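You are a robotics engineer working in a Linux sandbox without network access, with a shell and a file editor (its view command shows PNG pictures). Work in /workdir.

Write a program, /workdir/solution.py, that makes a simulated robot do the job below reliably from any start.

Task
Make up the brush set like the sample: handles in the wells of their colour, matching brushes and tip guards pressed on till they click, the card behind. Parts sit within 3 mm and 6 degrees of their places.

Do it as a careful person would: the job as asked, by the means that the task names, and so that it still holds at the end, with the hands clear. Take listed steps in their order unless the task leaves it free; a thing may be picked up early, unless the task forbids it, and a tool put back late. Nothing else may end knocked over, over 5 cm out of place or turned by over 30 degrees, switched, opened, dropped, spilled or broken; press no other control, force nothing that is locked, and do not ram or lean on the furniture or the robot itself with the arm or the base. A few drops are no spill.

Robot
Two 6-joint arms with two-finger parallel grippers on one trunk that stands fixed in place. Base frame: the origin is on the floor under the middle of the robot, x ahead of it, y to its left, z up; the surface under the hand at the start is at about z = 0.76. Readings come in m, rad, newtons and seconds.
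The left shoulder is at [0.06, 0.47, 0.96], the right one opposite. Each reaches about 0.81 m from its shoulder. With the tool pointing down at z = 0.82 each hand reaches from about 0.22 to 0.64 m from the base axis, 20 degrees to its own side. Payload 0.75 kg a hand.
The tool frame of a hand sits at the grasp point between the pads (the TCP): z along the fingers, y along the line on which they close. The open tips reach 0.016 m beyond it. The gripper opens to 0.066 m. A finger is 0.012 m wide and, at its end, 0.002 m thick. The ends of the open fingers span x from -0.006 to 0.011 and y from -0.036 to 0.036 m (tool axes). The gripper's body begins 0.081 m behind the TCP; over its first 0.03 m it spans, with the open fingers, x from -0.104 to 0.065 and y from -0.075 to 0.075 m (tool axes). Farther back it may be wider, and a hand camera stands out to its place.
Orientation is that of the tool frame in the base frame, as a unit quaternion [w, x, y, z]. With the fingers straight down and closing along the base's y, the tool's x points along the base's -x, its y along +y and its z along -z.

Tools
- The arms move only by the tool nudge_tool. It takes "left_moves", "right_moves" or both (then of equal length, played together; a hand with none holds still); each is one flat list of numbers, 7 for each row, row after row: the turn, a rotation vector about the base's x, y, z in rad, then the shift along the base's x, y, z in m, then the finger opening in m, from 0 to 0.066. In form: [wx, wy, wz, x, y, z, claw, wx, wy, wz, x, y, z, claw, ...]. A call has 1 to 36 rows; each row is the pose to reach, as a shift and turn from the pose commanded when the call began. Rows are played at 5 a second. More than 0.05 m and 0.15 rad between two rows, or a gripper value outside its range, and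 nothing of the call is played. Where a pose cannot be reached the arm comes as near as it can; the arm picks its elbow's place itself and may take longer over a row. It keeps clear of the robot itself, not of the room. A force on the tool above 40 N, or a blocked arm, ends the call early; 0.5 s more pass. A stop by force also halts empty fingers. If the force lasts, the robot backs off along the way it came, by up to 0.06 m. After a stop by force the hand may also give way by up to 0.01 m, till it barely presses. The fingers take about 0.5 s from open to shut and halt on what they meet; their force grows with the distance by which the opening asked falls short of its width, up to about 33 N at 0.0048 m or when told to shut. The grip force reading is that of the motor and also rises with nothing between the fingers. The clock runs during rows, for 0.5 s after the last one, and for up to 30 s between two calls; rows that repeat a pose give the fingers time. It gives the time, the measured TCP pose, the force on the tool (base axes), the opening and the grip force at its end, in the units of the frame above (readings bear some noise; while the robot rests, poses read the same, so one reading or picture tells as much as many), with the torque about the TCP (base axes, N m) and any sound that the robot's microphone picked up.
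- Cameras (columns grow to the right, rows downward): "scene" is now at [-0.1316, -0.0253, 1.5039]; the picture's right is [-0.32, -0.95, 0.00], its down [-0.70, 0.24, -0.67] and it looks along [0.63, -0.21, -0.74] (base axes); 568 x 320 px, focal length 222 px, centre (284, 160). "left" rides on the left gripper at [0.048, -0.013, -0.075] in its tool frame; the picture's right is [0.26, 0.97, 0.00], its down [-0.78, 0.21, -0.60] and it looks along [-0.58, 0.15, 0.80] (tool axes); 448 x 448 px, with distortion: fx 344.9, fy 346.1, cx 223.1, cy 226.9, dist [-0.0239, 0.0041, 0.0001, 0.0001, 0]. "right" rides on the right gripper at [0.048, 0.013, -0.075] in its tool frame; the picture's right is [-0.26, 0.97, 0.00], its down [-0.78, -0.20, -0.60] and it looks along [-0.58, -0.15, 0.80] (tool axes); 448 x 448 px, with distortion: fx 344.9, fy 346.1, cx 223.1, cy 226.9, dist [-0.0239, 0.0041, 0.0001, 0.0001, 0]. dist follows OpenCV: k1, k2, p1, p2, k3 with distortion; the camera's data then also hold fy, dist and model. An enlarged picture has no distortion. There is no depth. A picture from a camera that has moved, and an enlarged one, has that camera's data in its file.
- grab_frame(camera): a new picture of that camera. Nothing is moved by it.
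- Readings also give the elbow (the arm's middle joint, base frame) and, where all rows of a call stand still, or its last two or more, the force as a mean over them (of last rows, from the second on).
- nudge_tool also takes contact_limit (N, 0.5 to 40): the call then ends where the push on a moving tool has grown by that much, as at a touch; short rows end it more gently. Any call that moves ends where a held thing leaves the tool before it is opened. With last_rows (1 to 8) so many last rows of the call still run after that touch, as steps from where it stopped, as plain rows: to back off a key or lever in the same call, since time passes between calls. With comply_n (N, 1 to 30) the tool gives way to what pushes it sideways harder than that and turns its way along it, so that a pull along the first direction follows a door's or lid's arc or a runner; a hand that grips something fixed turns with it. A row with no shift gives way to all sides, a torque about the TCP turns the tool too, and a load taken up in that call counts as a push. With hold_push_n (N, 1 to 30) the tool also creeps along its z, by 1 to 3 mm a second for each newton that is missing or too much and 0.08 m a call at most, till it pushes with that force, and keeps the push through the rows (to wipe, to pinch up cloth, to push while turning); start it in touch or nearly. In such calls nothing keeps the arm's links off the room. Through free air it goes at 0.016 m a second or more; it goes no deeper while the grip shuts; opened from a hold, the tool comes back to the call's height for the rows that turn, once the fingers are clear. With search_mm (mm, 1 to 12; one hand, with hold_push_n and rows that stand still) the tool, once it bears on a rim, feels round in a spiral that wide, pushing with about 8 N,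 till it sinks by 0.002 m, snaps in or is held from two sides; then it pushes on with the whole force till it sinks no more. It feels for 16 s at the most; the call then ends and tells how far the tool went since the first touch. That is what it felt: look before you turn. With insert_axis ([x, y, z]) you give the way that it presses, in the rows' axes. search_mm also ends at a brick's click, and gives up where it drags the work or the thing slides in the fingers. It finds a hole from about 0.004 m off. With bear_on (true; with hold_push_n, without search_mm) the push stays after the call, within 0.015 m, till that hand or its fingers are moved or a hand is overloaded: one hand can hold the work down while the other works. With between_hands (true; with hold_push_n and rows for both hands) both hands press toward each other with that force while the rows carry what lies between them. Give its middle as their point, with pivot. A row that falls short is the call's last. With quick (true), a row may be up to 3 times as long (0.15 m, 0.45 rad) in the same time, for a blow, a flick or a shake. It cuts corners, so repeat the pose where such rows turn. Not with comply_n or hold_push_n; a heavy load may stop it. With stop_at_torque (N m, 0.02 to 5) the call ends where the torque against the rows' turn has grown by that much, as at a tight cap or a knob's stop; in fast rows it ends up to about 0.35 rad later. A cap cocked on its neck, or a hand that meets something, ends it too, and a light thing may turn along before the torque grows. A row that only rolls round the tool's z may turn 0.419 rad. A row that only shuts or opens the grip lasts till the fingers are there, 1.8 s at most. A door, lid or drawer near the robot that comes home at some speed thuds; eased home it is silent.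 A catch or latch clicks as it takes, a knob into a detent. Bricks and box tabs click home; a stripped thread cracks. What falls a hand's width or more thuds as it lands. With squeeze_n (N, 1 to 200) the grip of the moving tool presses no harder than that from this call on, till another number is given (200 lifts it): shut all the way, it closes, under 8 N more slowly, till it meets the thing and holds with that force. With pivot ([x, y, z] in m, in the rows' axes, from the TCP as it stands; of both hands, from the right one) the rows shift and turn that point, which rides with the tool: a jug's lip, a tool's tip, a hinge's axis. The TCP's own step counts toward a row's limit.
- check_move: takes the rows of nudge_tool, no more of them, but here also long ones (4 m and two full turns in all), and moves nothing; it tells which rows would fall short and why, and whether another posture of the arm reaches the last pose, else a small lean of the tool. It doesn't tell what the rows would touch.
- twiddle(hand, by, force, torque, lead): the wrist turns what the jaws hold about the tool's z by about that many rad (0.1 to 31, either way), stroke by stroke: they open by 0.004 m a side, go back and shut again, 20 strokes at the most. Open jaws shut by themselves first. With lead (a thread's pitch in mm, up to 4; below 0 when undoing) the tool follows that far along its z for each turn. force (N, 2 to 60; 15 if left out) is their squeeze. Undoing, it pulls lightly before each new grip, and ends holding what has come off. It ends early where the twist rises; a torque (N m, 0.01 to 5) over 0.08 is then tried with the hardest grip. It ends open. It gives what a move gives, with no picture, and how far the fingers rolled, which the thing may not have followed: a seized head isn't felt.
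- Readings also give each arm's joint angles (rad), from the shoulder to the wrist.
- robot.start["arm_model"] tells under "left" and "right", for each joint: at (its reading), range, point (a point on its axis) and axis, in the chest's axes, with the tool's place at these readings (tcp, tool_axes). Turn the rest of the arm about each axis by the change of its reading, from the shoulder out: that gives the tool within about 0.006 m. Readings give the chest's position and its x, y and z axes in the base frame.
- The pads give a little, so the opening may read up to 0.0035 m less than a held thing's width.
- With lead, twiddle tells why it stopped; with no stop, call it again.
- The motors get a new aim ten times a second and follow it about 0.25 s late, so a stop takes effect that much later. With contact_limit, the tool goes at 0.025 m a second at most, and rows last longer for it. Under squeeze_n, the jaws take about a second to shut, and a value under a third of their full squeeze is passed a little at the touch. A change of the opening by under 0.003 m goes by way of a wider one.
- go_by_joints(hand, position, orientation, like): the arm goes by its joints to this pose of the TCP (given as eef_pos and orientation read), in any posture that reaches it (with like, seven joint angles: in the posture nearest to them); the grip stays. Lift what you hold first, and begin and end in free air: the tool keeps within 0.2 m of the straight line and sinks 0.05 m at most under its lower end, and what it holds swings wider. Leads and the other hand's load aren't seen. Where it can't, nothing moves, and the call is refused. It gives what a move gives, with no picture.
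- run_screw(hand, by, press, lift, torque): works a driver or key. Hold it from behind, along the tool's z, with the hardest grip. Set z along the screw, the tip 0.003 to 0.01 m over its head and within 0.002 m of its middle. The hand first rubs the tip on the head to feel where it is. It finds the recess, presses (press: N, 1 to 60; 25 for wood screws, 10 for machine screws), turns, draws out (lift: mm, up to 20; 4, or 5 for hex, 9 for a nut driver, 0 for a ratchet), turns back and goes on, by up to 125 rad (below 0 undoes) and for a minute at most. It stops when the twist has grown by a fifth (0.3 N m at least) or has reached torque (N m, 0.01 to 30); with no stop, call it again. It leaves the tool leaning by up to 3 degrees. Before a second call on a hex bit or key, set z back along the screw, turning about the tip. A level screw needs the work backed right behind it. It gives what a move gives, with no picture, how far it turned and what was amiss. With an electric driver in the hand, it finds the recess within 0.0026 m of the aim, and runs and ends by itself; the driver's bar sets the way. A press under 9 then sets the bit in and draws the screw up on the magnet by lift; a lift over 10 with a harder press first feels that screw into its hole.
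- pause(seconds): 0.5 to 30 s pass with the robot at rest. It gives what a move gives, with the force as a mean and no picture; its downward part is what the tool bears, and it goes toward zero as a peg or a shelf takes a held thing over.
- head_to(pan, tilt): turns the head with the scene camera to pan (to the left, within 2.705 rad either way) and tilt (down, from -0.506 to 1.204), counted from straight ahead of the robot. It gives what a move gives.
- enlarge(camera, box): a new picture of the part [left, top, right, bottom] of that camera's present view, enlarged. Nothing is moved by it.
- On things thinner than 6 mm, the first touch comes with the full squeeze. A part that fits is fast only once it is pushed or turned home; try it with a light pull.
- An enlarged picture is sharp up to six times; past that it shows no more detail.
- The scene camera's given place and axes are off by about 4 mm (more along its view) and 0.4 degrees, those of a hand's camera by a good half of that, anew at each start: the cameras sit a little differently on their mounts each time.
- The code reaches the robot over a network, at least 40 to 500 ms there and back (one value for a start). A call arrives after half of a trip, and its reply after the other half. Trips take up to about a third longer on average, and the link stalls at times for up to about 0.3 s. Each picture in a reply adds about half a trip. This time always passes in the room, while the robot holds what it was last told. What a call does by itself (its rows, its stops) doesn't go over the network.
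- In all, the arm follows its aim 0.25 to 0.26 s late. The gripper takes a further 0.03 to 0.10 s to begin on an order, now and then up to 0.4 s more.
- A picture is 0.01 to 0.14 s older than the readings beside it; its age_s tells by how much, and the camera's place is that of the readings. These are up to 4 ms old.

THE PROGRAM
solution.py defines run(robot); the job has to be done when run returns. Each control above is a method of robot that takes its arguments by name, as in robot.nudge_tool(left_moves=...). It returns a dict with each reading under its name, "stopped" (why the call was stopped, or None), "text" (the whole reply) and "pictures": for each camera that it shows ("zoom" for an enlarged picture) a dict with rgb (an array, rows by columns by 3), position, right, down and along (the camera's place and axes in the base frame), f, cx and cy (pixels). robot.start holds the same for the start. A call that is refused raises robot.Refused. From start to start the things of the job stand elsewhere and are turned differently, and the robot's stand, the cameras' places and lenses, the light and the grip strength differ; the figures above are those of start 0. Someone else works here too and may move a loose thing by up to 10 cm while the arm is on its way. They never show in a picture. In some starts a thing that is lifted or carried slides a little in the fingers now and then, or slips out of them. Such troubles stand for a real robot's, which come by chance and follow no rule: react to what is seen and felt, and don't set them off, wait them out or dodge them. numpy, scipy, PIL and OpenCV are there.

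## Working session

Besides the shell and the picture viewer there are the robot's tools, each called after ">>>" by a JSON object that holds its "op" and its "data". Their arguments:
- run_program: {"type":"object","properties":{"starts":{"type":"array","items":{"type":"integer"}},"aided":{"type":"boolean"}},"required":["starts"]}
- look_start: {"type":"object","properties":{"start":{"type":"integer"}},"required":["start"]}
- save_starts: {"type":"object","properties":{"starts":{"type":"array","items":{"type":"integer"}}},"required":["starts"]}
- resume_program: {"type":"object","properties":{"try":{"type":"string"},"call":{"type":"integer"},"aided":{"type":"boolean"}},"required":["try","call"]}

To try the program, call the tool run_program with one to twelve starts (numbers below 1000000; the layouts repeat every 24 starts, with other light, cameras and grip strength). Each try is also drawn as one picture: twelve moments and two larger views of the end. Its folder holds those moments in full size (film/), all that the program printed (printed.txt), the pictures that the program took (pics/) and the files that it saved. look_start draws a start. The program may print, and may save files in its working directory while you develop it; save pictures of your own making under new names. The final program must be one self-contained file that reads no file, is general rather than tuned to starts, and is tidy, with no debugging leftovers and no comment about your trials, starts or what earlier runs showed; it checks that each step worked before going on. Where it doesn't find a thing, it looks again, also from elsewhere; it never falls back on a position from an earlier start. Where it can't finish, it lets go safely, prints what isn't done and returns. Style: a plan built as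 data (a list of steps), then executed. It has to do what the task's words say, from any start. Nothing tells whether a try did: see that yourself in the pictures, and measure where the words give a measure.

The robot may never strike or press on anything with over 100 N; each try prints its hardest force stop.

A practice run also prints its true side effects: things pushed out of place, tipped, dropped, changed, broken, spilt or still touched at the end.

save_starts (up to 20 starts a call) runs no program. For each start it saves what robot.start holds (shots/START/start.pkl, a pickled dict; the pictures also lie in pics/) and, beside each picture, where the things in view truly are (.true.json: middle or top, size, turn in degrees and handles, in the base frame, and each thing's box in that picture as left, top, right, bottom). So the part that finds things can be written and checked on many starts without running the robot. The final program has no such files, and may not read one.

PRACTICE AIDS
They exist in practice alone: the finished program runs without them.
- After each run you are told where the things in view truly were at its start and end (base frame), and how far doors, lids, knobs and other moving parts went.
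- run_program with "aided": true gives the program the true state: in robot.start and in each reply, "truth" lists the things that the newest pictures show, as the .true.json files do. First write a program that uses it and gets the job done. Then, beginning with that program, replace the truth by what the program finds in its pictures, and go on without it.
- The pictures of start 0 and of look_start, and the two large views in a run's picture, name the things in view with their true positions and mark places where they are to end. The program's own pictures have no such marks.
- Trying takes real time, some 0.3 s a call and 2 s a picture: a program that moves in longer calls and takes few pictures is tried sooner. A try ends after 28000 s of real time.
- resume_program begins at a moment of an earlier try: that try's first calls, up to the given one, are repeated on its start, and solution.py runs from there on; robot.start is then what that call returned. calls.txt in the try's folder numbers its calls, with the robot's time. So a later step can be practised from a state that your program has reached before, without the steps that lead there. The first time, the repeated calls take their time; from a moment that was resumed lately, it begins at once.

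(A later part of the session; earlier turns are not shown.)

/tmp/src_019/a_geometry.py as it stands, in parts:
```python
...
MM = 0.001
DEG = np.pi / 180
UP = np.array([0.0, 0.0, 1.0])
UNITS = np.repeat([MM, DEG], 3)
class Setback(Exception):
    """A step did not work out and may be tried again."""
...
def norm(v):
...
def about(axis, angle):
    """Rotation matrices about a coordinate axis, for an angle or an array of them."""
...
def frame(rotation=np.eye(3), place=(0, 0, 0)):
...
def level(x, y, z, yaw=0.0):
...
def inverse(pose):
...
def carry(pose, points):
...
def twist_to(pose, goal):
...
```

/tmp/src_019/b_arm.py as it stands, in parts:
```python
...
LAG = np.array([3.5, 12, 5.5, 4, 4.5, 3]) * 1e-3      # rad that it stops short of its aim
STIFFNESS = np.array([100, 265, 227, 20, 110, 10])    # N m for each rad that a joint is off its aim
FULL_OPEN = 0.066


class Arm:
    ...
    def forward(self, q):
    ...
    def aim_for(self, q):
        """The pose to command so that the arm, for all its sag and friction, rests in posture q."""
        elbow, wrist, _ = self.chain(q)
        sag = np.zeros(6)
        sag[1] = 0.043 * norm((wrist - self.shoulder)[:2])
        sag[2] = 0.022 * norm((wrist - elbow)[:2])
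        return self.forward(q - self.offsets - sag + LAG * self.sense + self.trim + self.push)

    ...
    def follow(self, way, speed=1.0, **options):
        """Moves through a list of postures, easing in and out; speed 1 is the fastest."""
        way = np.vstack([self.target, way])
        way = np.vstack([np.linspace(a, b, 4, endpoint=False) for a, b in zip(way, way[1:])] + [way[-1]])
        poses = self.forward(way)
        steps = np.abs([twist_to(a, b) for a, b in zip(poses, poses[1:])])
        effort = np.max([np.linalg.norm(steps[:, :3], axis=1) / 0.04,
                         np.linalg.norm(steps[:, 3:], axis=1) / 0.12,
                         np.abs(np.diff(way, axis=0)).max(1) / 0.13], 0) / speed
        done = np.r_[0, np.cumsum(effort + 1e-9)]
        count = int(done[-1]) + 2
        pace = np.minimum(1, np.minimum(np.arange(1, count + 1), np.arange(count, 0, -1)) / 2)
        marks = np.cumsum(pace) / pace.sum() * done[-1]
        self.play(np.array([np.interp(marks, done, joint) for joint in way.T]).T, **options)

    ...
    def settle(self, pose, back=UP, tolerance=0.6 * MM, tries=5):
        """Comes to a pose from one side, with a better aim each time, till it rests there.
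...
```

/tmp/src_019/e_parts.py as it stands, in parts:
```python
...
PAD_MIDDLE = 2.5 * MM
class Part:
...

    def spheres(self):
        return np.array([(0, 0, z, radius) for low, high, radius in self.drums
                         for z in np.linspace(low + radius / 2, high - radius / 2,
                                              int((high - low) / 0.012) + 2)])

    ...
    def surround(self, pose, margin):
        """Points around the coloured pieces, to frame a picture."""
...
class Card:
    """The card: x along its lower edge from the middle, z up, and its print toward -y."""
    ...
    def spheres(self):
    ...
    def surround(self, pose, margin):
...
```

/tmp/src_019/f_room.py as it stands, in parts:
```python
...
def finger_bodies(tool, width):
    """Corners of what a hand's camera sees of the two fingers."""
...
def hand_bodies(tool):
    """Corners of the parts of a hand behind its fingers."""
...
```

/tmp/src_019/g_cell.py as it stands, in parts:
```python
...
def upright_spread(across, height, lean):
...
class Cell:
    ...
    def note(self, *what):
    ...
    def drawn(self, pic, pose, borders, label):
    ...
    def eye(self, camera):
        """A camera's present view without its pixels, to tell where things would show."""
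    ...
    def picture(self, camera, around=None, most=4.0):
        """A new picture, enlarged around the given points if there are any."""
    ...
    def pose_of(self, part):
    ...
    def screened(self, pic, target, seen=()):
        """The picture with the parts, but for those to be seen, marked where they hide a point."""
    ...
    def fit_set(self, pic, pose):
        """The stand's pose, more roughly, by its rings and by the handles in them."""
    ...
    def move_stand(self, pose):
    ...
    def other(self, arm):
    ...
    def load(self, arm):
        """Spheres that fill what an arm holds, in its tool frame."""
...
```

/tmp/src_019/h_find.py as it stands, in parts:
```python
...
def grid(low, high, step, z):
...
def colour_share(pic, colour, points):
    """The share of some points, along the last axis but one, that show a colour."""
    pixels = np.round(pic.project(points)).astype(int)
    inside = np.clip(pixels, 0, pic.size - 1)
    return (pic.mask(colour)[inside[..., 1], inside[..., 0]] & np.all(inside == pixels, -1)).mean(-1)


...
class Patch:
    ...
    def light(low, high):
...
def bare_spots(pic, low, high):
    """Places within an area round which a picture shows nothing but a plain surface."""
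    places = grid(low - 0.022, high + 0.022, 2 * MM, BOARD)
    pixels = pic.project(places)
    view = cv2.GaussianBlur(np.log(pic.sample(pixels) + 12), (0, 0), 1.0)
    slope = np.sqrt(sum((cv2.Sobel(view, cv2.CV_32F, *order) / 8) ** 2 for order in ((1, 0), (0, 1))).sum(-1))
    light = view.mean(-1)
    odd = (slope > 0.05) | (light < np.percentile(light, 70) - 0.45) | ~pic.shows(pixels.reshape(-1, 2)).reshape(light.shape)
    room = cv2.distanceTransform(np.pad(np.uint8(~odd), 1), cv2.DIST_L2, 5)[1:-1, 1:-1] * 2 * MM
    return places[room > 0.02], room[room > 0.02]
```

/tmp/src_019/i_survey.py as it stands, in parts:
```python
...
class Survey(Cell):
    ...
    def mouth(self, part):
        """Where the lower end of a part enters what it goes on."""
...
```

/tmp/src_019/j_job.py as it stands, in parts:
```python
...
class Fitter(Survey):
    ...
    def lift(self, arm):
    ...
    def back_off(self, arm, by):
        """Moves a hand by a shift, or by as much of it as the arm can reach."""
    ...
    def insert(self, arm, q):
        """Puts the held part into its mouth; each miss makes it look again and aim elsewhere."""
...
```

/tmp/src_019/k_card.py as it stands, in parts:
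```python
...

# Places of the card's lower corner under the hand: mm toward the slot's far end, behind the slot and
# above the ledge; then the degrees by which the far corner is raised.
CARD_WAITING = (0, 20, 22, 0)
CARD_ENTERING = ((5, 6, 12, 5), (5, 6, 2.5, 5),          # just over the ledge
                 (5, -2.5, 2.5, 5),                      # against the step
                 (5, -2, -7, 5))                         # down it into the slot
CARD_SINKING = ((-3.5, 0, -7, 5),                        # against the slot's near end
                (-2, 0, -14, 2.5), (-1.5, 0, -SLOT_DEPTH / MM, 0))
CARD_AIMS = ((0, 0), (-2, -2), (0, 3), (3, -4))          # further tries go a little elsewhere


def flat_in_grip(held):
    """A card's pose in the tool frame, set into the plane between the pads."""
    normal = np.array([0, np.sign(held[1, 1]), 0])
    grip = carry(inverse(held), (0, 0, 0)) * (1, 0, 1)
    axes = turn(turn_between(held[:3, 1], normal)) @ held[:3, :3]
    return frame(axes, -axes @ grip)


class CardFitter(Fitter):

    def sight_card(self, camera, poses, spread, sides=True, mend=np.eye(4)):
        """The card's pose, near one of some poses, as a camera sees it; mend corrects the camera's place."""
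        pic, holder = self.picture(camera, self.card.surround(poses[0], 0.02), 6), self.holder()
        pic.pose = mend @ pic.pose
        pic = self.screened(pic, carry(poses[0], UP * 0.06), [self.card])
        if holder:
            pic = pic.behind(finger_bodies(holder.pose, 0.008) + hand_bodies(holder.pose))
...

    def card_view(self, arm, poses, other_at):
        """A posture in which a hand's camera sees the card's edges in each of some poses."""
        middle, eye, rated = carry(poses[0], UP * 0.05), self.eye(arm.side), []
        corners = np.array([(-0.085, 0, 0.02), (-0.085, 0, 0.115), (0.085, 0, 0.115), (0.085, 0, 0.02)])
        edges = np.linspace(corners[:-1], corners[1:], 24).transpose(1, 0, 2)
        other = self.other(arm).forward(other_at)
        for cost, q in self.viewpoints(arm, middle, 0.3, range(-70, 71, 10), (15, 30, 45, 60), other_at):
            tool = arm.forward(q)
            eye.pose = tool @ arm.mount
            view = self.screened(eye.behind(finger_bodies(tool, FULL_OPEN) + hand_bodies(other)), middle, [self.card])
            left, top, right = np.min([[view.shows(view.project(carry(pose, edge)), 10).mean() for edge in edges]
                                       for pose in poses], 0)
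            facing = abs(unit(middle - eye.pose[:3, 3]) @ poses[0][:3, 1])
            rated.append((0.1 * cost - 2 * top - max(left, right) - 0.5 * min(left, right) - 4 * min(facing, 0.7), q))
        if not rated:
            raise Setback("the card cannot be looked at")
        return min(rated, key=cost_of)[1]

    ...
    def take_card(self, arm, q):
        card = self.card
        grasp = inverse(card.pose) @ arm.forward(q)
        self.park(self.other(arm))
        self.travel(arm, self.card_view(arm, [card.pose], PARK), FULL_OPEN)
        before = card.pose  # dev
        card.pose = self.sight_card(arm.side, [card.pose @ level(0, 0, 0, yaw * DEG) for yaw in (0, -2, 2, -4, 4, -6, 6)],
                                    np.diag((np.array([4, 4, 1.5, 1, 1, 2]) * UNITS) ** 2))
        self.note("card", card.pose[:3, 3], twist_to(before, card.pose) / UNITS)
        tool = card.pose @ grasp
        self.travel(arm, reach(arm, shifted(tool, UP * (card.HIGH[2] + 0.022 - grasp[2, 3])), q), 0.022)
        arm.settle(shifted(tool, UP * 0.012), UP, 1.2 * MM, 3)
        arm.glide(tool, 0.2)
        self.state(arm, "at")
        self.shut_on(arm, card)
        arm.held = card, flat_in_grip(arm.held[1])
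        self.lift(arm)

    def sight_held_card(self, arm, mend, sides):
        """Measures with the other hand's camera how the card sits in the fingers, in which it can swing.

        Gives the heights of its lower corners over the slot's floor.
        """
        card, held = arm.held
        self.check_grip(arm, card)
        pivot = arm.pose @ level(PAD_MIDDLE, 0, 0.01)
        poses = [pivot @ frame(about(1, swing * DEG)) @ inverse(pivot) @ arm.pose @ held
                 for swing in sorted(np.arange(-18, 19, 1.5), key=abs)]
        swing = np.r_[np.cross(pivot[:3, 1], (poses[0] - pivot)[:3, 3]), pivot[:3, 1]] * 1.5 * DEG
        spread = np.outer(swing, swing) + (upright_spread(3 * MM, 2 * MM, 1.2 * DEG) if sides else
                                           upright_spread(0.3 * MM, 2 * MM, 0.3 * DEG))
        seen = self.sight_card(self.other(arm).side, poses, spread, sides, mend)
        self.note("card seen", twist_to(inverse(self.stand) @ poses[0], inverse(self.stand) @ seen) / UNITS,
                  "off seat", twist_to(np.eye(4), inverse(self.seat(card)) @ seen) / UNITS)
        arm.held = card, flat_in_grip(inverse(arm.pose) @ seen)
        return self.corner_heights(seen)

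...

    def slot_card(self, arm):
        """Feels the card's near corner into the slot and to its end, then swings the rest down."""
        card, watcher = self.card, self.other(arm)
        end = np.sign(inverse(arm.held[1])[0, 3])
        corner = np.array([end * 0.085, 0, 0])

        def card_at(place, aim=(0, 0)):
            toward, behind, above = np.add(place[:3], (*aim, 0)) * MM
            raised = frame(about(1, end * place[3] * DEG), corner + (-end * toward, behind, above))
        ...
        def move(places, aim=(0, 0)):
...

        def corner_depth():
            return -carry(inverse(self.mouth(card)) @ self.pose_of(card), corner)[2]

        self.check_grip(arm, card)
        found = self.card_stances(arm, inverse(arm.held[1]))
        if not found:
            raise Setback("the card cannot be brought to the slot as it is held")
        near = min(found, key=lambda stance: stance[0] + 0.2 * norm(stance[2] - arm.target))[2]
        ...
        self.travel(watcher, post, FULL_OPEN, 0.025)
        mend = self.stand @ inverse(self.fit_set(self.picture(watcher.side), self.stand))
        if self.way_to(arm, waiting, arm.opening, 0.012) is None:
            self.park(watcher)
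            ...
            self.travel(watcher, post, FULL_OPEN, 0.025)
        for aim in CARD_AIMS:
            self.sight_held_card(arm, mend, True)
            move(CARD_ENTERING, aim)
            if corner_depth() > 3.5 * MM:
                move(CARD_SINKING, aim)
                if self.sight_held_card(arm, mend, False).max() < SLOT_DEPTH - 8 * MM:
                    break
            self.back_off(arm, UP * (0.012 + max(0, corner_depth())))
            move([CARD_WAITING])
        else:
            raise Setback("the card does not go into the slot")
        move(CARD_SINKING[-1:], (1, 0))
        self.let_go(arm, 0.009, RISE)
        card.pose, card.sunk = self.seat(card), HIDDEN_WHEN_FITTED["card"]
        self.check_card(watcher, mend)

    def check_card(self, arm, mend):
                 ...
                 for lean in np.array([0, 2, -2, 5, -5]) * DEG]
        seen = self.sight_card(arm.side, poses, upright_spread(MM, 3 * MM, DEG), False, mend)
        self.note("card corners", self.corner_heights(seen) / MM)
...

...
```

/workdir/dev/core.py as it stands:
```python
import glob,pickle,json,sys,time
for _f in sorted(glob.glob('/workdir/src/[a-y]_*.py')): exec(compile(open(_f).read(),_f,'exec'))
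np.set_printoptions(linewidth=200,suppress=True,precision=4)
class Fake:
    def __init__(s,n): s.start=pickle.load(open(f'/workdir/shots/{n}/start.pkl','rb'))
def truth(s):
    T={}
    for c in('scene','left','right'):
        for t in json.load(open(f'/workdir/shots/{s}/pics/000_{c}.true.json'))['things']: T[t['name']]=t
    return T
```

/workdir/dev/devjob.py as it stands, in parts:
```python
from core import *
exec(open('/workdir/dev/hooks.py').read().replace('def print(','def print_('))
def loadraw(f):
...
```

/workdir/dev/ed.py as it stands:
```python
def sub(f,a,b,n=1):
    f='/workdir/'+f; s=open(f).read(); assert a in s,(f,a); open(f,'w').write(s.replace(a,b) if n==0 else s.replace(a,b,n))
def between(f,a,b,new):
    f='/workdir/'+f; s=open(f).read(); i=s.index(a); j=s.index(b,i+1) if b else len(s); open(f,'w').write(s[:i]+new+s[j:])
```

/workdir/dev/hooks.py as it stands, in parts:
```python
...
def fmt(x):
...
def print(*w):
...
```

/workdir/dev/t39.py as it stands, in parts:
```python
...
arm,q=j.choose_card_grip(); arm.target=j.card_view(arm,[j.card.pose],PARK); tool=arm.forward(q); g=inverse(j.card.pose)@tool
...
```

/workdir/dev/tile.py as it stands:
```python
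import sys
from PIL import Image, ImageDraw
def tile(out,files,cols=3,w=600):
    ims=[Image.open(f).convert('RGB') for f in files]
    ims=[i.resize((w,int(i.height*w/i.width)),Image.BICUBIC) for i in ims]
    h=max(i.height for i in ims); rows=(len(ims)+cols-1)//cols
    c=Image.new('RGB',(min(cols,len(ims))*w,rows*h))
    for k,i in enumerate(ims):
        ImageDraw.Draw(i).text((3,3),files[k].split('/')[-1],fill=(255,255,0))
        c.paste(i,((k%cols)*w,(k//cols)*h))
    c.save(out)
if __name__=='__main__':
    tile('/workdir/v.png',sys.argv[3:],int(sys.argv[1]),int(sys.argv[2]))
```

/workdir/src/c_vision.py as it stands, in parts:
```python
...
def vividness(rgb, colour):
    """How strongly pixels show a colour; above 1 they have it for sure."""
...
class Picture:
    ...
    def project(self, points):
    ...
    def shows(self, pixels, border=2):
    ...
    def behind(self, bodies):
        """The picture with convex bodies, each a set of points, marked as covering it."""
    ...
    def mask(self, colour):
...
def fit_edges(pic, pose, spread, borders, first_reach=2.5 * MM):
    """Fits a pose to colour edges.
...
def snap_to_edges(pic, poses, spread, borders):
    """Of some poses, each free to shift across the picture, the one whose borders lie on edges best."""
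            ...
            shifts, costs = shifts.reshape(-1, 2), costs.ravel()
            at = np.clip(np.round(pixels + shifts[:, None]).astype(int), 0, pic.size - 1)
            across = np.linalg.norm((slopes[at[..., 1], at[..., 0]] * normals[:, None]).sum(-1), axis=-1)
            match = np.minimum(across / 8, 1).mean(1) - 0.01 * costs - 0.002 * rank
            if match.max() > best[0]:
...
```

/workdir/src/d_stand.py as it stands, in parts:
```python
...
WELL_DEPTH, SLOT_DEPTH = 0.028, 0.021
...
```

```bash
cd /workdir; cat > /tmp/e1.py <<'EOF'
import sys; sys.path.insert(0,'/workdir/dev')
from ed import *
K='src/k_card.py'
between(K,'# Places of the card','def flat_in_grip','''# Places of the card's lower corner under the hand: mm toward the slot's far end, behind the slot and
# above the ledge; then the degrees by which the far corner is raised.
CARD_WAITING, CARD_POISED = (0, 20, 22, 0), (5, 6, 10, 5)
CARD_ENTERING = ((5, 6, 3.5, 5),                         # just over the ledge
                 (5, -4, 3.5, 5),                        # against the step
                 (5, -3, -3.5, 5))                       # down it into the slot
CARD_SINKING = ((5, -1, -7, 5), (-3.5, 0, -7, 5),        # against the slot's near end
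                (-2, 0, -14, 2.5), (-1.5, 0, -SLOT_DEPTH / MM, 0))
CARD_AIMS = ((0, 0), (-2, -2), (0, 3), (3, -4))          # further tries go a little elsewhere


''')
between(K,'class CardFitter','    def card_view','''def swung(pose, pivot, angle):
    """A pose turned about the line on which the fingers close."""
    return pivot @ frame(about(1, angle)) @ inverse(pivot) @ pose


def find_band(pic, pose, pivot):
    """Of the poses that a held card may have swung and slid to, the one that has the band's colour there."""
    xs, zs = np.linspace(-0.082, 0.082, 24), np.linspace(Card.BAND + 3 * MM, Card.HIGH[2] - 3 * MM, 5)
    inside = [(x, 0, z) for x in xs for z in zs[[0, -1]]] + [(x, 0, z) for x in xs[[0, -1]] for z in zs]
    outside = [(x, 0, z) for x in xs for z in zs[[0, -1]] + (-7 * MM, 7 * MM)]
    outside += [(x, 0, z) for x in (-0.089, 0.089) for z in zs]
    slides = grid((-0.015, -0.045), (0.016, 0.01), 2.5 * MM, 0).reshape(-1, 3)[:, [0, 2, 1]]
    votes, signs = pic.mask(None) - 0.4, np.repeat([1, -1], len(inside))
    rated = []
    for angle in np.arange(-30, 31, 2) * DEG:
        turned = swung(pose, pivot, angle)
        pixels = pic.project(carry(turned, slides[:, None] + (inside + outside)))
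        at = np.clip(np.round(pixels).astype(int), 0, pic.size - 1)
        match = (votes[at[..., 1], at[..., 0]] * pic.shows(pixels) * signs).sum(1)
        match -= 50 * np.linalg.norm(slides, axis=1) + 3 * abs(angle)
        rated.append((-match.max(), turned @ level(*slides[match.argmax()])))
    return min(rated, key=cost_of)[1]


class CardFitter(Fitter):

    def card_picture(self, camera, pose, mend=np.eye(4)):
        """A picture of the card's place, with what hides it marked; mend corrects the camera's place."""
        pic, holder = self.picture(camera, self.card.surround(pose, 0.02), 6), self.holder()
        pic.pose = mend @ pic.pose
        pic = self.screened(pic, carry(pose, UP * 0.06), [self.card])
        return pic.behind(finger_bodies(holder.pose, 0.008) + hand_bodies(holder.pose)) if holder else pic

    def sight_card(self, pic, poses, spread, sides=True):
        """The card's pose, near one of some poses, as a picture shows it."""
        borders = self.card.borders(sides)
        pose, _, share = fit_edges(pic, snap_to_edges(pic, poses, spread, borders), spread, borders, 1.5 * MM)
        self.drawn(pic, pose, borders, f"card {share:.2f}")
        if share < 0.4:
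            raise Setback("the card is not where it should be")
        return pose

''')
sub(K,'''        card.pose = self.sight_card(arm.side, [card.pose @ level(0, 0, 0, yaw * DEG) for yaw in (0, -2, 2, -4, 4, -6, 6)],
                                    np.diag((np.array([4, 4, 1.5, 1, 1, 2]) * UNITS) ** 2))
''','''        poses = [card.pose @ level(0, 0, 0, yaw * DEG) for yaw in (0, -2, 2, -4, 4, -6, 6)]
        spread = np.diag((np.array([4, 4, 1.5, 1, 1, 2]) * UNITS) ** 2)
        card.pose = self.sight_card(self.card_picture(arm.side, card.pose), poses, spread)
''')
between(K,'        pivot = arm.pose @ level(PAD_MIDDLE, 0, 0.01)','        self.note("card seen"','''        pivot, pose = arm.pose @ level(PAD_MIDDLE, 0, 0.01), arm.pose @ held
        pic = self.card_picture(self.other(arm).side, pose, mend)
        if sides:
            pose = find_band(pic, pose, pivot)
            self.note("band", twist_to(inverse(self.stand) @ arm.pose @ held, inverse(self.stand) @ pose) / UNITS)
        poses = [swung(pose, pivot, angle * DEG) for angle in sorted(np.arange(-9, 10, 1.5), key=abs)]
        swing = np.r_[np.cross(pivot[:3, 1], (pose - pivot)[:3, 3]), pivot[:3, 1]] * 1.5 * DEG
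        spread = np.outer(swing, swing) + (upright_spread(2.5 * MM, 2 * MM, 1.2 * DEG) if sides else
                                           upright_spread(0.3 * MM, 2 * MM, 0.3 * DEG))
        seen = self.sight_card(pic, poses, spread, sides)
''')
sub(K,"in the fingers, in which it can swing.","in the fingers, where it can swing and slide.")
sub(K,'''    def slot_card(self, arm):''','''    def match_views(self, arm):
        """Takes the stand's pose from the hand that holds the card; gives what mends the other one's view to it."""
        with suppress(Setback):
            self.move_stand(self.fit_set(self.picture(arm.side), self.stand))
        return self.stand @ inverse(self.fit_set(self.picture(self.other(arm).side), self.stand))

    def slot_card(self, arm):''')
sub(K,'''        def corner_depth():
            return -carry(inverse(self.mouth(card)) @ self.pose_of(card), corner)[2]
''','''        def corner_within(behind, depth):
            _, y, z = carry(inverse(self.mouth(card)) @ self.pose_of(card), corner)
            return y < behind and z < -depth
''')
sub(K,'''        mend = self.stand @ inverse(self.fit_set(self.picture(watcher.side), self.stand))
        if self.way_to''','''        self.fit_set(self.picture(watcher.side), self.stand)
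        if self.way_to''')
between(K,'        for aim in CARD_AIMS:','        else:\n            raise Setback("the card does not go','''        for aim in CARD_AIMS:
            mend = self.match_views(arm)
            self.sight_held_card(arm, mend, True)
            move([CARD_WAITING, CARD_POISED], aim)
            arm.settle(card_at(CARD_POISED, aim) @ inverse(arm.held[1]), UP, MM, 4)
            move(CARD_ENTERING, aim)
            if corner_within(5 * MM, -2 * MM):
                move(CARD_SINKING[:1], aim)
            if corner_within(5 * MM, 3.5 * MM):
                move(CARD_SINKING[1:], aim)
                if self.sight_held_card(arm, mend, False).max() < SLOT_DEPTH - 8 * MM:
                    break
            self.back_off(arm, UP * (0.012 + max(0, (self.mouth(card) - self.pose_of(card))[2, 3] + 0.008)))
            move([CARD_WAITING])
''')
sub(K,'seen = self.sight_card(arm.side, poses, upright_spread(MM, 3 * MM, DEG), False, mend)','seen = self.sight_card(self.card_picture(arm.side, seat, mend), poses, upright_spread(MM, 3 * MM, DEG), False)')
sub(K,'''        self.lift(arm)

    def sight_held_card''','''        self.lift(arm)
        self.back_off(arm, UP * 0.02)

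    def sight_held_card''')
sub('src/e_parts.py','''    def spheres(self):
        return np.array([(x, 0, z, 3 * MM) for x in np.linspace(-0.083, 0.083, 13)
                         for z in np.linspace(0.002, 0.113, 7)])''','''    def spheres(self):
        """They reach below its lower edge, as it may slide down in the fingers."""
        return np.array([(x, 0, z, 3 * MM) for x in np.linspace(-0.083, 0.083, 13)
                         for z in np.linspace(-0.02, 0.113, 8)])''')
B='src/b_arm.py'
sub(B,'''        return self.forward(q - self.offsets - sag + LAG * self.sense + self.trim + self.push)''','''        aim = q - self.offsets - sag + LAG * self.sense + self.trim + self.push
        aim[4] = np.copysign(max(abs(aim[4]), STRAIGHT), aim[4])
        return self.forward(aim)''')
sub(B,'FULL_OPEN = 0.066\n','STRAIGHT = 0.035          # with the wrist bent by less, a pose does not tell how the forearm is rolled\nFULL_OPEN = 0.066\n')
sub(B,'''        done = np.r_[0, np.cumsum(effort + 1e-9)]''','''        effort *= 1 + (np.abs(way[1:, 4] + way[:-1, 4] - 2 * self.offsets[4]) < 8 * STRAIGHT)
        done = np.r_[0, np.cumsum(effort + 1e-9)]''')
EOF
python3 /tmp/e1.py && cat dev/t39.py && cat > dev/t40.py <<'EOF'
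from devjob import *
card=Card(); card.sunk=0
for d in sorted(glob.glob('/workdir/runs/01[89]_start*')):
    out=[]
    for f in sorted(glob.glob(d+'/raw/*.pkl'))[-60:]:
        lab=pickle.load(open(f,'rb'))[2]
        if not lab.startswith('card'): continue
        pic,pose,label=loadraw(f)
        if pose[2,3]<0.795: continue
        pivot=pose@level(0.074,0,0.09); r=[]
        for dz,a in ((0,0),(0.025,0),(0.01,12),(0.03,-15)):
            t=time.time(); p=find_band(pic,swung(pose@level(0.003,0,dz),pivot,a*DEG),pivot)
            r.append(fmt(np.round(twist_to(np.eye(4),inverse(pose)@p)/UNITS)[[0,2,4]]))
        print(d[-7:],f[-11:-4],label,*r,'%.2f'%(time.time()-t))
EOF
cd dev; python3 t40.py
```

```text
from devjob import *
def show(j,arm,goal,op):
    way=j.way_to(arm,goal,op,.018); print('from',arm.target,'offs',arm.offsets); print(np.array(way))
    rows=[]; arm.play=lambda P,**o: rows.extend(P); arm.follow(way,1.)
    for i,r in enumerate(rows[:22]):
        e,w,t=arm.chain(r); print(i+1,(r-arm.offsets).round(2),w.round(3),t[:3,3].round(3), (clearance(arm,r,j.solids(arm),FULL_OPEN)/MM).round())
j=loadck('/workdir/runs/019_start38/ck_348.pkl'); plan=j.choose([p for p in j.loose(['guard']) if not p.doubtful]); arm=plan.arm; j.other(arm).target=PARK
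tool=arm.forward(plan.posture); show(j,arm,arm.posture_near(shifted(tool,-tool[:3,2]*BACK),plan.posture),.03)
for f in sorted(glob.glob('/workdir/runs/019_start38/ck_35*.pkl'))[:1]+sorted(glob.glob('/workdir/runs/019_start35/ck_46*.pkl'))[:1]:
    k=loadck(f); print(f,[a.target-a.offsets for a in k.arms.values()])
j=loadck(sorted(glob.glob('/workdir/runs/019_start35/ck_4[45]*.pkl'))[-1])
for a in j.arms.values(): a.target=PARK
arm,q=j.choose_card_grip(); arm.target=j.card_view(arm,[j.card.pose],PARK); tool=arm.forward(q); g=inverse(j.card.pose)@tool
show(j,arm,reach(arm,shifted(tool,UP*(.137-g[2,3])),q),.022)Traceback (most recent call last):
  File "/workdir/dev/t40.py", line 12, in <module>
    t=time.time(); p=find_band(pic,swung(pose@level(0.003,0,dz),pivot,a*DEG),pivot)
                     ~~~~~~~~~^^^^^^^^^^^^^^^^^^^^^^^^^^^^^^^^^^^^^^^^^^^^^^^^^^^^^
  File "/workdir/src/k_card.py", line 44, in find_band
    match = (votes[at[..., 1], at[..., 0]] * pic.shows(pixels) * signs).sum(1)
                                             ~~~~~~~~~^^^^^^^^
  File "/workdir/src/c_vision.py", line 57, in shows
    return np.all(inside == pixels, -1) & (self.covered[tuple(inside.astype(int).T[::-1])] == 0)
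           ~~~~~~~~~~~~~~~~~~~~~~~~~~~~~^~~~~~~~~~~~~~~~~~~~~~~~~~~~~~~~~~~~~~~~~~~~~~~~~~~~~~~~
ValueError: operands could not be broadcast together with shapes (286,116) (116,286) 
```

```bash
cd /workdir; cat > /tmp/e2.py <<'EOF'
import sys; sys.path.insert(0,'/workdir/dev')
from ed import *
sub('src/c_vision.py','''        return np.all(inside == pixels, -1) & (self.covered[tuple(inside.astype(int).T[::-1])] == 0)
''','''        return np.all(inside == pixels, -1) & (self.at(self.covered, inside) == 0)

    def at(self, layer, pixels):
        """The values of an array of the picture's size at the nearest pixels."""
        nearest = np.clip(np.round(pixels).astype(int), 0, self.size - 1)
        return layer[nearest[..., 1], nearest[..., 0]]
''')
sub('src/c_vision.py','''            at = np.clip(np.round(pixels + shifts[:, None]).astype(int), 0, pic.size - 1)
            across = np.linalg.norm((slopes[at[..., 1], at[..., 0]] * normals[:, None]).sum(-1), axis=-1)
''','''            across = np.linalg.norm((pic.at(slopes, pixels + shifts[:, None]) * normals[:, None]).sum(-1), axis=-1)
''')
sub('src/k_card.py','''        at = np.clip(np.round(pixels).astype(int), 0, pic.size - 1)
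        match = (votes[at[..., 1], at[..., 0]] * pic.shows(pixels) * signs).sum(1)
''','''        match = (pic.at(votes, pixels) * pic.shows(pixels) * signs).sum(1)
''')
sub('src/h_find.py','''~pic.shows(pixels.reshape(-1, 2)).reshape(light.shape)''','''~pic.shows(pixels)''')
sub('src/h_find.py','''    pixels = np.round(pic.project(points)).astype(int)
    inside = np.clip(pixels, 0, pic.size - 1)
    return (pic.mask(colour)[inside[..., 1], inside[..., 0]] & np.all(inside == pixels, -1)).mean(-1)
''','''    pixels = pic.project(points)
    return (pic.at(pic.mask(colour), pixels) & np.all((pixels >= 0) & (pixels < pic.size), -1)).mean(-1)
''')
sub('src/b_arm.py','''        way = np.vstack([np.linspace(a, b, 4, endpoint=False) for a, b in zip(way, way[1:])] + [way[-1]])
''','''        way = np.vstack([np.linspace(a, b, int(np.abs(b - a).max() / 0.04) + 1, endpoint=False)
                         for a, b in zip(way, way[1:])] + [way[-1]])
''')
sub('src/b_arm.py','''(np.abs(way[1:, 4] + way[:-1, 4] - 2 * self.offsets[4]) < 8 * STRAIGHT)''','''(np.abs(way[1:, 4] - self.offsets[4]) < 4 * STRAIGHT)''')
EOF
python3 /tmp/e2.py; cd dev; python3 t40.py
```

```text
start26 127_376 card 0.66 [0.0,-2.0,0.0] [0.0,-2.0,0.0] [0.0,-3.0,0.0] [-1.0,-1.0,1.0] 0.21
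start27 136_396 card 0.64 [0.0,-0.0,0.0] [0.0,-0.0,0.0] [0.0,-0.0,-0.0] [2.0,-1.0,-1.0] 0.21
start29 133_396 card 0.26 [-5.0,-2.0,2.0] [-5.0,-2.0,2.0] [-5.0,-2.0,2.0] [-1.0,-1.0,1.0] 0.15
start29 139_410 card 0.48 [1.0,-0.0,-0.0] [1.0,-0.0,-0.0] [0.0,-0.0,0.0] [2.0,-1.0,-1.0] 0.26
start29 140_417 card 0.75 [0.0,-0.0,-0.0] [0.0,-0.0,-0.0] [0.0,-0.0,-0.0] [2.0,-1.0,-1.0] 0.26
start30 351_850 card 0.97 [-2.0,-0.0,-0.0] [-2.0,-0.0,-0.0] [-2.0,-0.0,0.0] [-0.0,1.0,-1.0] 0.15
start31 135_416 card 0.75 [0.0,-0.0,-0.0] [-10.0,0.0,2.0] [-10.0,0.0,2.0] [-1.0,-1.0,1.0] 0.14
start33 132_398 card 0.88 [1.0,-2.0,0.0] [1.0,-2.0,0.0] [1.0,-2.0,0.0] [2.0,1.0,-1.0] 0.22
start33 133_405 card 0.79 [3.0,-2.0,0.0] [3.0,-2.0,0.0] [3.0,-2.0,0.0] [2.0,-1.0,-1.0] 0.25
start33 135_417 card 0.76 [1.0,-2.0,0.0] [1.0,-2.0,0.0] [1.0,-2.0,-0.0] [2.0,-1.0,-1.0] 0.21
start33 136_424 card 0.78 [1.0,-2.0,0.0] [1.0,-2.0,0.0] [1.0,-2.0,-0.0] [2.0,-1.0,-1.0] 0.22
start41 160_475 card 0.74 [1.0,0.0,-0.0] [1.0,0.0,-0.0] [1.0,0.0,-0.0] [2.0,-1.0,-1.0] 0.25
start32 147_431 card 1.00 [-2.0,0.0,-0.0] [-2.0,-0.0,-0.0] [-2.0,-0.0,-0.0] [-0.0,-1.0,-1.0] 0.25
start34 142_418 card 0.85 [1.0,0.0,0.0] [1.0,0.0,0.0] [1.0,0.0,0.0] [-1.0,1.0,1.0] 0.23
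start35 156_482 card 0.85 [-7.0,0.0,0.0] [-7.0,0.0,0.0] [-7.0,0.0,0.0] [-5.0,1.0,-1.0] 0.22
start35 157_489 card 0.84 [-5.0,0.0,-0.0] [-5.0,0.0,-0.0] [-5.0,0.0,-0.0] [-9.0,-1.0,1.0] 0.15
start35 158_496 card 0.82 [-7.0,0.0,-0.0] [-7.0,0.0,-0.0] [-7.0,0.0,-0.0] [-5.0,1.0,-1.0] 0.25
start36 139_417 card 0.91 [1.0,0.0,0.0] [1.0,0.0,0.0] [1.0,0.0,-0.0] [5.0,-1.0,-1.0] 0.15
start38 136_410 card 0.90 [0.0,-3.0,-0.0] [0.0,-3.0,-0.0] [0.0,-3.0,0.0] [-1.0,1.0,1.0] 0.16
start39 140_416 card 0.96 [-8.0,6.0,4.0] [-0.0,47.0,12.0] [-9.0,41.0,18.0] [4.0,45.0,13.0] 0.15
start40 156_497 card 0.95 [3.0,-0.0,-0.0] [3.0,-0.0,-0.0] [3.0,-0.0,-0.0] [5.0,-1.0,-1.0] 0.16
start40 157_504 card 0.98 [1.0,-3.0,-0.0] [1.0,-3.0,-0.0] [1.0,-3.0,-0.0] [-1.0,-1.0,1.0] 0.16
start40 158_511 card 0.87 [-2.0,-2.0,0.0] [-2.0,-3.0,0.0] [-2.0,-2.0,-0.0] [-1.0,-1.0,1.0] 0.16
```

```bash
cd /workdir/dev; cat > t41.py <<'EOF'
from devjob import *
fs=['019_start39/raw/140_416','019_start35/raw/156_482','019_start40/raw/138_419']
for i,f in enumerate(fs):
    pic,pose,label=loadraw('/workdir/runs/'+f+'.pkl')
    im=pic.rgb.copy(); m=im.copy(); m[pic.mask(None)]=(255,255,0); m[pic.covered>0]//=3
    p=find_band(pic,pose,pose@level(0.074,0,0.09))
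    cv2.polylines(m,[np.int32(pic.project(carry(p,[(-.085,0,.0815),(.085,0,.0815),(.085,0,.115),(-.085,0,.115)])))],True,(255,0,0),1)
    cv2.imwrite(f'/tmp/a{i}.png',im[...,::-1]); cv2.imwrite(f'/tmp/b{i}.png',m[...,::-1])
EOF
python3 t41.py; python3 tile.py 3 448 /tmp/a[0-2].png /tmp/b[0-2].png
```

```text
(no output)
```

View /workdir/v.png

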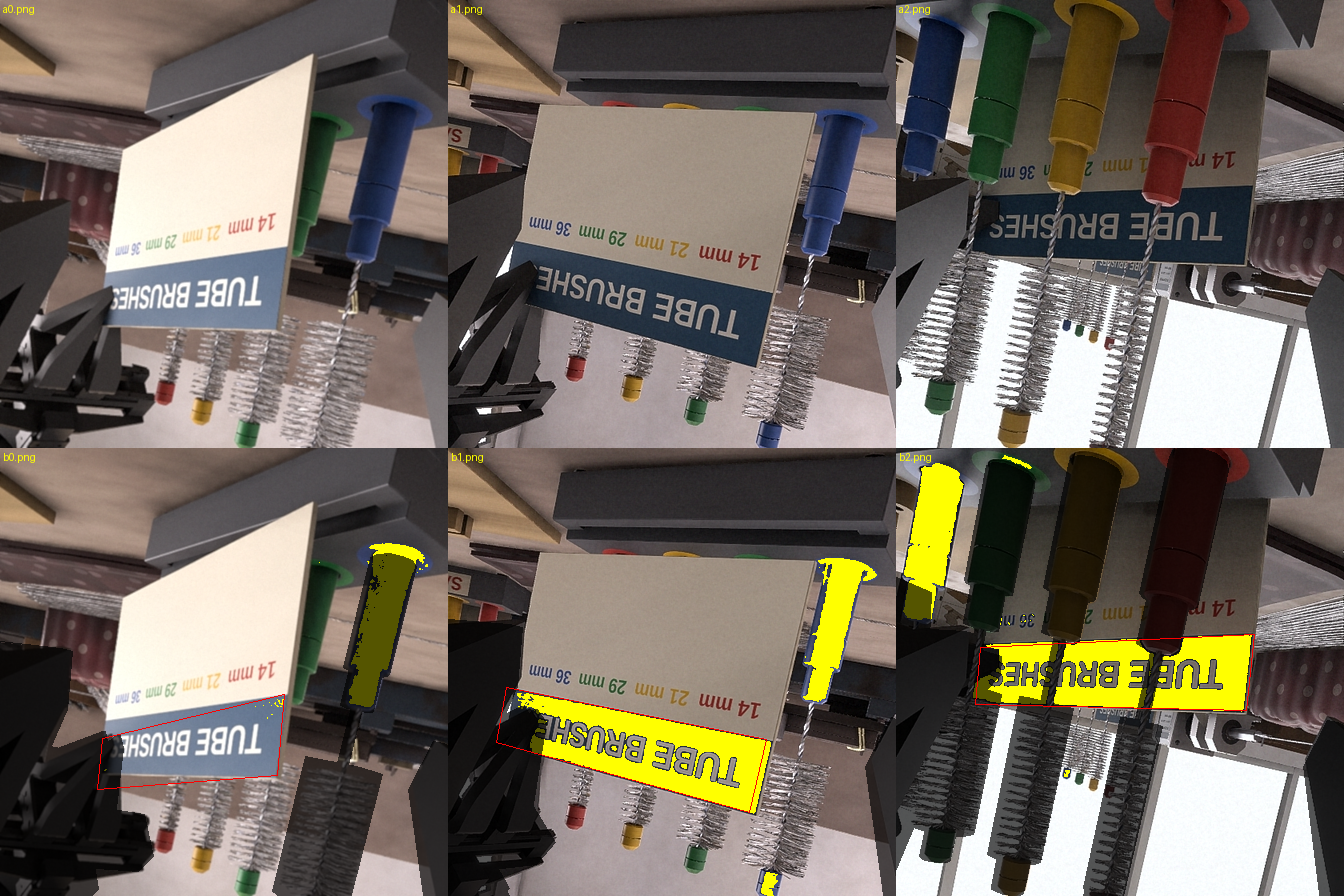

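```bash
cd /workdir; python3 - <<'EOF'
import sys; sys.path.insert(0,'/workdir/dev')
from ed import *
sub('src/k_card.py','''votes, signs = pic.mask(None) - 0.4, np.repeat([1, -1], len(inside))''','''votes, signs = np.clip(vividness(pic.values, None) / 0.7, 0, 1) - 0.4, np.repeat([1, -1], len(inside))''')
EOF
cd dev; python3 t40.py | cut -c1-110; python3 - <<'EOF'
from core import *
import os
for n in range(24):
    if os.path.exists(f'/workdir/shots/{n}'):
        T=truth(n); print(n,[round(T[k]['yaw']) for k in('empty brush stand','header card') if k in T],end='; ')
EOF
```

```text
start26 127_376 card 0.66 [0.0,-2.0,0.0] [0.0,-2.0,0.0] [0.0,-3.0,0.0] [-1.0,-1.0,1.0] 0.22
start27 136_396 card 0.64 [0.0,-0.0,0.0] [0.0,-0.0,0.0] [0.0,-0.0,-0.0] [-4.0,-1.0,1.0] 0.23
start29 133_396 card 0.26 [-9.0,-2.0,4.0] [-9.0,-2.0,4.0] [-9.0,-2.0,4.0] [-2.0,-1.0,3.0] 0.23
start29 139_410 card 0.48 [1.0,-0.0,-0.0] [1.0,-0.0,-0.0] [0.0,-0.0,0.0] [2.0,-1.0,-1.0] 0.22
start29 140_417 card 0.75 [-2.0,-0.0,-0.0] [-2.0,-0.0,-0.0] [-2.0,-0.0,-0.0] [-4.0,-1.0,1.0] 0.24
start30 351_850 card 0.97 [-2.0,-0.0,-0.0] [-2.0,2.0,-0.0] [-2.0,2.0,0.0] [-0.0,1.0,-1.0] 0.23
start31 135_416 card 0.75 [0.0,-3.0,-0.0] [0.0,-3.0,-0.0] [0.0,-3.0,-0.0] [2.0,-1.0,-1.0] 0.22
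start33 132_398 card 0.88 [1.0,-2.0,0.0] [1.0,-2.0,0.0] [1.0,-2.0,0.0] [2.0,-1.0,-1.0] 0.13
start33 133_405 card 0.79 [3.0,-2.0,0.0] [3.0,-2.0,0.0] [3.0,-2.0,0.0] [5.0,-1.0,-1.0] 0.14
start33 135_417 card 0.76 [1.0,-2.0,0.0] [1.0,-2.0,0.0] [1.0,-2.0,-0.0] [2.0,-1.0,-1.0] 0.17
start33 136_424 card 0.78 [-2.0,-2.0,0.0] [-2.0,-2.0,0.0] [-2.0,-2.0,-0.0] [-4.0,-1.0,1.0] 0.20
start41 160_475 card 0.74 [4.0,-0.0,-2.0] [4.0,-0.0,-2.0] [4.0,-0.0,-2.0] [2.0,-1.0,-1.0] 0.23
start32 147_431 card 1.00 [-2.0,0.0,-0.0] [-2.0,-0.0,-0.0] [-2.0,-0.0,-0.0] [-0.0,-1.0,-1.0] 0.24
start34 142_418 card 0.85 [1.0,-2.0,0.0] [1.0,3.0,0.0] [1.0,3.0,0.0] [-1.0,-1.0,1.0] 0.24
start35 156_482 card 0.85 [-2.0,0.0,0.0] [-2.0,0.0,0.0] [-2.0,0.0,0.0] [-0.0,-1.0,-1.0] 0.22
start35 157_489 card 0.84 [-2.0,-2.0,-0.0] [-2.0,-2.0,-0.0] [-2.0,-2.0,-0.0] [-0.0,1.0,-1.0] 0.23
start35 158_496 card 0.82 [-2.0,0.0,-0.0] [-2.0,0.0,-0.0] [-2.0,0.0,-0.0] [-0.0,1.0,-1.0] 0.23
start36 139_417 card 0.91 [3.0,0.0,0.0] [3.0,0.0,0.0] [3.0,0.0,-0.0] [1.0,-1.0,1.0] 0.23
start38 136_410 card 0.90 [-3.0,0.0,2.0] [0.0,2.0,-0.0] [0.0,2.0,0.0] [-1.0,1.0,1.0] 0.21
start39 140_416 card 0.96 [-5.0,0.0,2.0] [-2.0,0.0,0.0] [-5.0,0.0,2.0] [-4.0,-1.0,1.0] 0.23
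start40 156_497 card 0.95 [3.0,-0.0,-0.0] [-2.0,-0.0,-0.0] [-2.0,-0.0,-0.0] [5.0,-1.0,-1.0] 0.13
start40 157_504 card 0.98 [1.0,-3.0,-0.0] [1.0,-3.0,-0.0] [1.0,-3.0,-0.0] [-1.0,-1.0,1.0] 0.18
start40 158_511 card 0.87 [-2.0,-2.0,0.0] [-2.0,-3.0,0.0] [-2.0,-2.0,-0.0] [-1.0,-1.0,1.0] 0.20
0 [155, -82]; 1 [-42, -91]; 2 [-173, -86]; 3 [-172, -85]; 4 [53, -92]; 5 [-170, -89]; 6 [142, -90]; 7 [123, -96]; 8 [153, -102]; 9 [-153, -95]; 10 [47, -83]; 11 [105, -92]; 12 [102, -93]; 13 [-91, -84]; 14 [11, -89]; 15 [133, -76]; 16 [-119, -95]; 17 [-93, -99]; 18 [-86, -89]; 19 [-15, -85]; 20 [-108, -88]; 21 [-99, -103]; 22 [138, -89]; 23 [21, -90]; 
```

```bash
cd /workdir; python3 dev/build.py dev; sed -n '412,417p' runs/019_start40/calls.txt | cut -c1-150
```

```text
2465 lines
412 885.9 s nudge_tool
413 887.6 s nudge_tool
414 889.4 s nudge_tool
415 895.9 s nudge_tool
416 896.3 s grab_frame
417 924.6 s nudge_tool
```

>>> {"op": "resume_program", "data": {"try": "019_start40", "call": 414}}

```text
start 40: the program ran to its end; ended at 999 s after 47 calls; force stops 0; side effects: none; picture: runs/020_start40/film.png
truly, at the start (base frame, m): empty brush stand middle [0.43, -0.137, 0.778], turned -119.0 degrees; red handle middle [0.472, 0.133, 0.809], turned -86.0 degrees; yellow handle middle [0.465, 0.241, 0.809], turned -86.0 degrees; green handle middle [0.476, 0.079, 0.809], turned -86.0 degrees; blue handle middle [0.469, 0.187, 0.809], turned -86.0 degrees; header card middle [0.476, -0.414, 0.826], turned -95.0 degrees; thin nylon brush middle [0.369, -0.377, 0.837], turned -95.0 degrees; red tip guard middle [0.381, 0.073, 0.777], turned -86.0 degrees; slim nylon brush middle [0.359, -0.485, 0.837], turned -95.0 degrees; yellow tip guard middle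 [0.374, 0.181, 0.777], turned -86.0 degrees; medium nylon brush middle [0.374, -0.324, 0.837], turned -95.0 degrees; green tip guard middle [0.37, 0.235, 0.777], turned -86.0 degrees; thick nylon brush middle [0.364, -0.431, 0.837], turned -95.0 degrees; blue tip guard middle [0.393, 0.137, 0.777], turned 140.0 degrees; handle board middle [0.425, 0.157, 0.77], turned -86.0 degrees; brush board middle [0.417, -0.409, 0.772], turned -95.0 degrees
truly, at the end (base frame, m): empty brush stand middle [0.43, -0.137, 0.778], turned -119.0 degrees; red handle middle [0.455, -0.068, 0.808], turned -43.0 degrees; yellow handle middle [0.433, -0.11, 0.808], turned -41.0 degrees; green handle middle [0.409, -0.153, 0.808], turned -134.0 degrees; blue handle middle [0.387, -0.194, 0.808], turned -134.0 degrees; header card middle [0.449, -0.146, 0.825], turned -119.0 degrees; thin nylon brush middle [0.455, -0.068, 0.901], turned -93.0 degrees; red tip guard middle [0.455, -0.068, 0.968], turned -104.0 degrees; slim nylon brush middle [0.433, -0.11, 0.901], turned -83.0 degrees; yellow tip guard middle [0.433, -0.11, 0.968], turned -64.0 degrees; medium nylon brush middle [0.409, -0.153, 0.901], turned -93.0 degrees; green tip guard middle [0.409, -0.153, 0.968], turned -117.0 degrees; thick nylon brush middle [0.387, -0.194, 0.901], turned -4.0 degrees; blue tip guard middle [0.387, -0.194, 0.968], turned 142.0 degrees; brush board middle [0.418, -0.407, 0.772], turned -96.0 degrees
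truly, parts that move: bench drawer slides from 0 (shut) to 250 (open) mm: 0 at the start, 0 to 0 on the way, 0 at the end
```

```bash
cd /workdir; grep -v "found\|shows\|spots" runs/020_start40/log.txt | cut -c1-190 | head -50; ls runs/020_start40/fits
```

```text
 889.4 #414 CHECKPOINT
 889.4 #414 SURVEY
 897.6 #418 stand score 3.148
 897.6 #419 set [-0.7,-0.1,1.0,-0.9,-0.1,-0.4] 0.7884
 897.6 #420 CHECKPOINT
 911.5 #422 set [0.6,0.1,-0.4,-0.5,0.2,-0.2] 0.7925
 927.4 #425 set [-1.0,1.2,2.7,-0.2,0.1,0.5] 0.5809
 927.4 #426 set [1.4,-1.2,-2.7,-0.2,0.2,-0.5] 0.7409
 927.4 #427 band [1.1,-0.2,-27.5,-0.0,-2.0,0.0]
 927.4 #427 card seen [-0.9,2.0,-1.0,0.2,-0.9,0.3] off seat [2.1,21.3,7.2,-0.2,-3.4,-0.1]
 932.7 #428   card (0, 20, 22, 0) [ 1.2 20.7 20. ] e [0.2,-0.6,-2.0] w1.8 F [5.0,2.3,-5.8] off [18.0,-10.7,19.3]
 936.4 #429   card (5, 6, 10, 5) [-3.8  5.4  7.6] e [-0.5,0.1,-2.3] w1.8 F [2.7,0.3,1.9] off [6.5,0.6,14.2]
 938.6 #430 settle right 0 [-0.6,-1.0,-3.9] [-1.5,9.5,0.2,-1.4,3.8,-4.9] [0.0,0.0,0.0,0.0,0.0,0.0] [1.0,-1.0,1.0,-1.0,1.0,1.0]
 940.8 #431 settle right 1 [-0.2,0.1,-2.1] [-1.5,7.5,-2.8,-1.4,1.8,0.1] [1.6,-4.6,-0.9,1.5,-1.0,2.8] [1.0,-1.0,1.0,-1.0,1.0,1.0]
 942.4 #432   card (5, 6, 3.5, 5) [-4.1  7.   3.9] e [0.7,-1.3,0.4] w1.8 F [-3.2,-1.2,3.6] off [8.1,-0.0,11.2]
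 944.2 #433   card (5, -4, 3.5, 5) [-6.1 -4.   4.5] e [-0.1,1.0,1.0] w1.8 F [3.5,1.8,-6.0] off [-1.0,7.0,12.2]
 946.0 #434   card (5, -3, -3.5, 5) [-9.  -2.   4.4] e [2.0,1.0,7.7] w2.0 F [-4.7,-1.3,12.9] off [2.2,8.3,13.7]
 951.3 #436   card (0, 20, 22, 0) [ 0.7 19.8 22.1] e [-0.2,0.0,0.1] w1.8 F [-0.8,-0.5,-5.9] off [17.4,-9.9,21.5]
 951.3 #437 set [-0.1,-0.3,0.0,0.0,-0.0,-0.0] 0.6923
 951.3 #438 set [1.6,-1.0,-2.5,-0.4,0.1,-0.5] 0.7439
 951.3 #439 band [3.1,-0.0,2.4,-0.0,-2.0,0.0]
 951.3 #439 card seen [0.6,-2.6,0.2,-0.1,0.2,0.1] off seat [4.1,17.4,45.1,-0.2,-2.2,0.0]
 956.2 #440   card (0, 20, 22, 0) [ 2.2 19.8 22.4] e [1.7,-0.6,0.4] w1.8 F [1.9,1.0,3.0] off [16.9,-11.3,21.9]
 960.0 #441   card (5, 6, 10, 5) [-3.3  4.2  9.3] e [0.6,0.3,-0.7] w1.8 F [1.6,0.4,2.8] off [5.1,0.7,16.4]
 962.2 #442 settle right 0 [-0.7,-0.1,-1.6] [0.9,5.9,-1.0,1.7,-2.4,-2.0] [1.6,-4.6,-0.9,1.5,-1.0,2.8] [1.0,-1.0,1.0,-1.0,1.0,1.0]
 963.8 #443   card (5, 6, 3.5, 5) [-2.8  4.   3.3] e [0.2,-0.3,-0.2] w1.8 F [-3.3,-1.3,4.8] off [4.8,0.3,10.8]
 965.7 #444   card (5, -4, 3.5, 5) [-4.2 -2.3  5.9] e [2.9,-0.4,2.4] w1.8 F [5.7,0.1,-5.4] off [0.1,4.3,13.6]
 967.5 #445   card (5, -3, -3.5, 5) [-1.7 -2.  -3.9] e [1.8,-2.3,-0.4] w1.8 F [-3.3,-0.3,3.3] off [-0.4,1.7,3.4]
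 969.0 #446   card (5, -1, -7, 5) [-1.8 -1.9 -7.5] e [-0.0,-1.3,-0.5] w1.8 F [-3.5,-0.6,2.9] off [-0.7,2.0,-0.2]
 970.9 #447   card (-3.5, 0, -7, 5) [ 2.  -1.9 -6.1] e [0.5,2.9,0.9] w1.8 F [5.8,5.1,-2.3] off [-3.2,-1.1,2.0]
 973.0 #448   card (-2, 0, -14, 2.5) [  2.3  -1.6 -12.1] e [0.6,1.4,1.9] w1.8 F [-1.0,-0.5,-4.2] off [-2.7,-1.3,-8.2]
 975.2 #449   card (-1.5, 0, -21.0, 0) [  2.1  -1.3 -18.6] e [1.1,0.5,2.4] w1.8 F [-3.7,-0.3,-2.6] off [-2.2,-1.2,-18.2]
 975.2 #450 card seen [-1.8,-0.1,-0.9,0.1,1.3,-0.0] off seat [0.3,-1.5,1.9,0.0,1.6,0.0]
 978.1 #451   card (-1.5, 0, -21.0, 0) [  0.1  -1.5 -20.7] e [-1.3,0.9,0.3] w1.8 F [-0.5,-1.3,-5.8] off [-1.7,0.9,-20.6]
 982.8 #455 card corners [-1.3,-1.6]
 982.8 #455 CHECKPOINT
 982.8 #455 SURVEY
001_419.jpg
002_420.jpg
003_420.jpg
004_420.jpg
005_422.jpg
006_425.jpg
007_426.jpg
008_427.jpg
009_437.jpg
010_438.jpg
011_439.jpg
012_450.jpg
013_455.jpg
014_461.jpg
015_461.jpg
016_461.jpg
```

```bash
cd /workdir; F=runs/020_start40/fits; python3 dev/tile.py 3 520 $F/006_425.jpg $F/008_427.jpg $F/009_437.jpg
```

```text
(no output)
```

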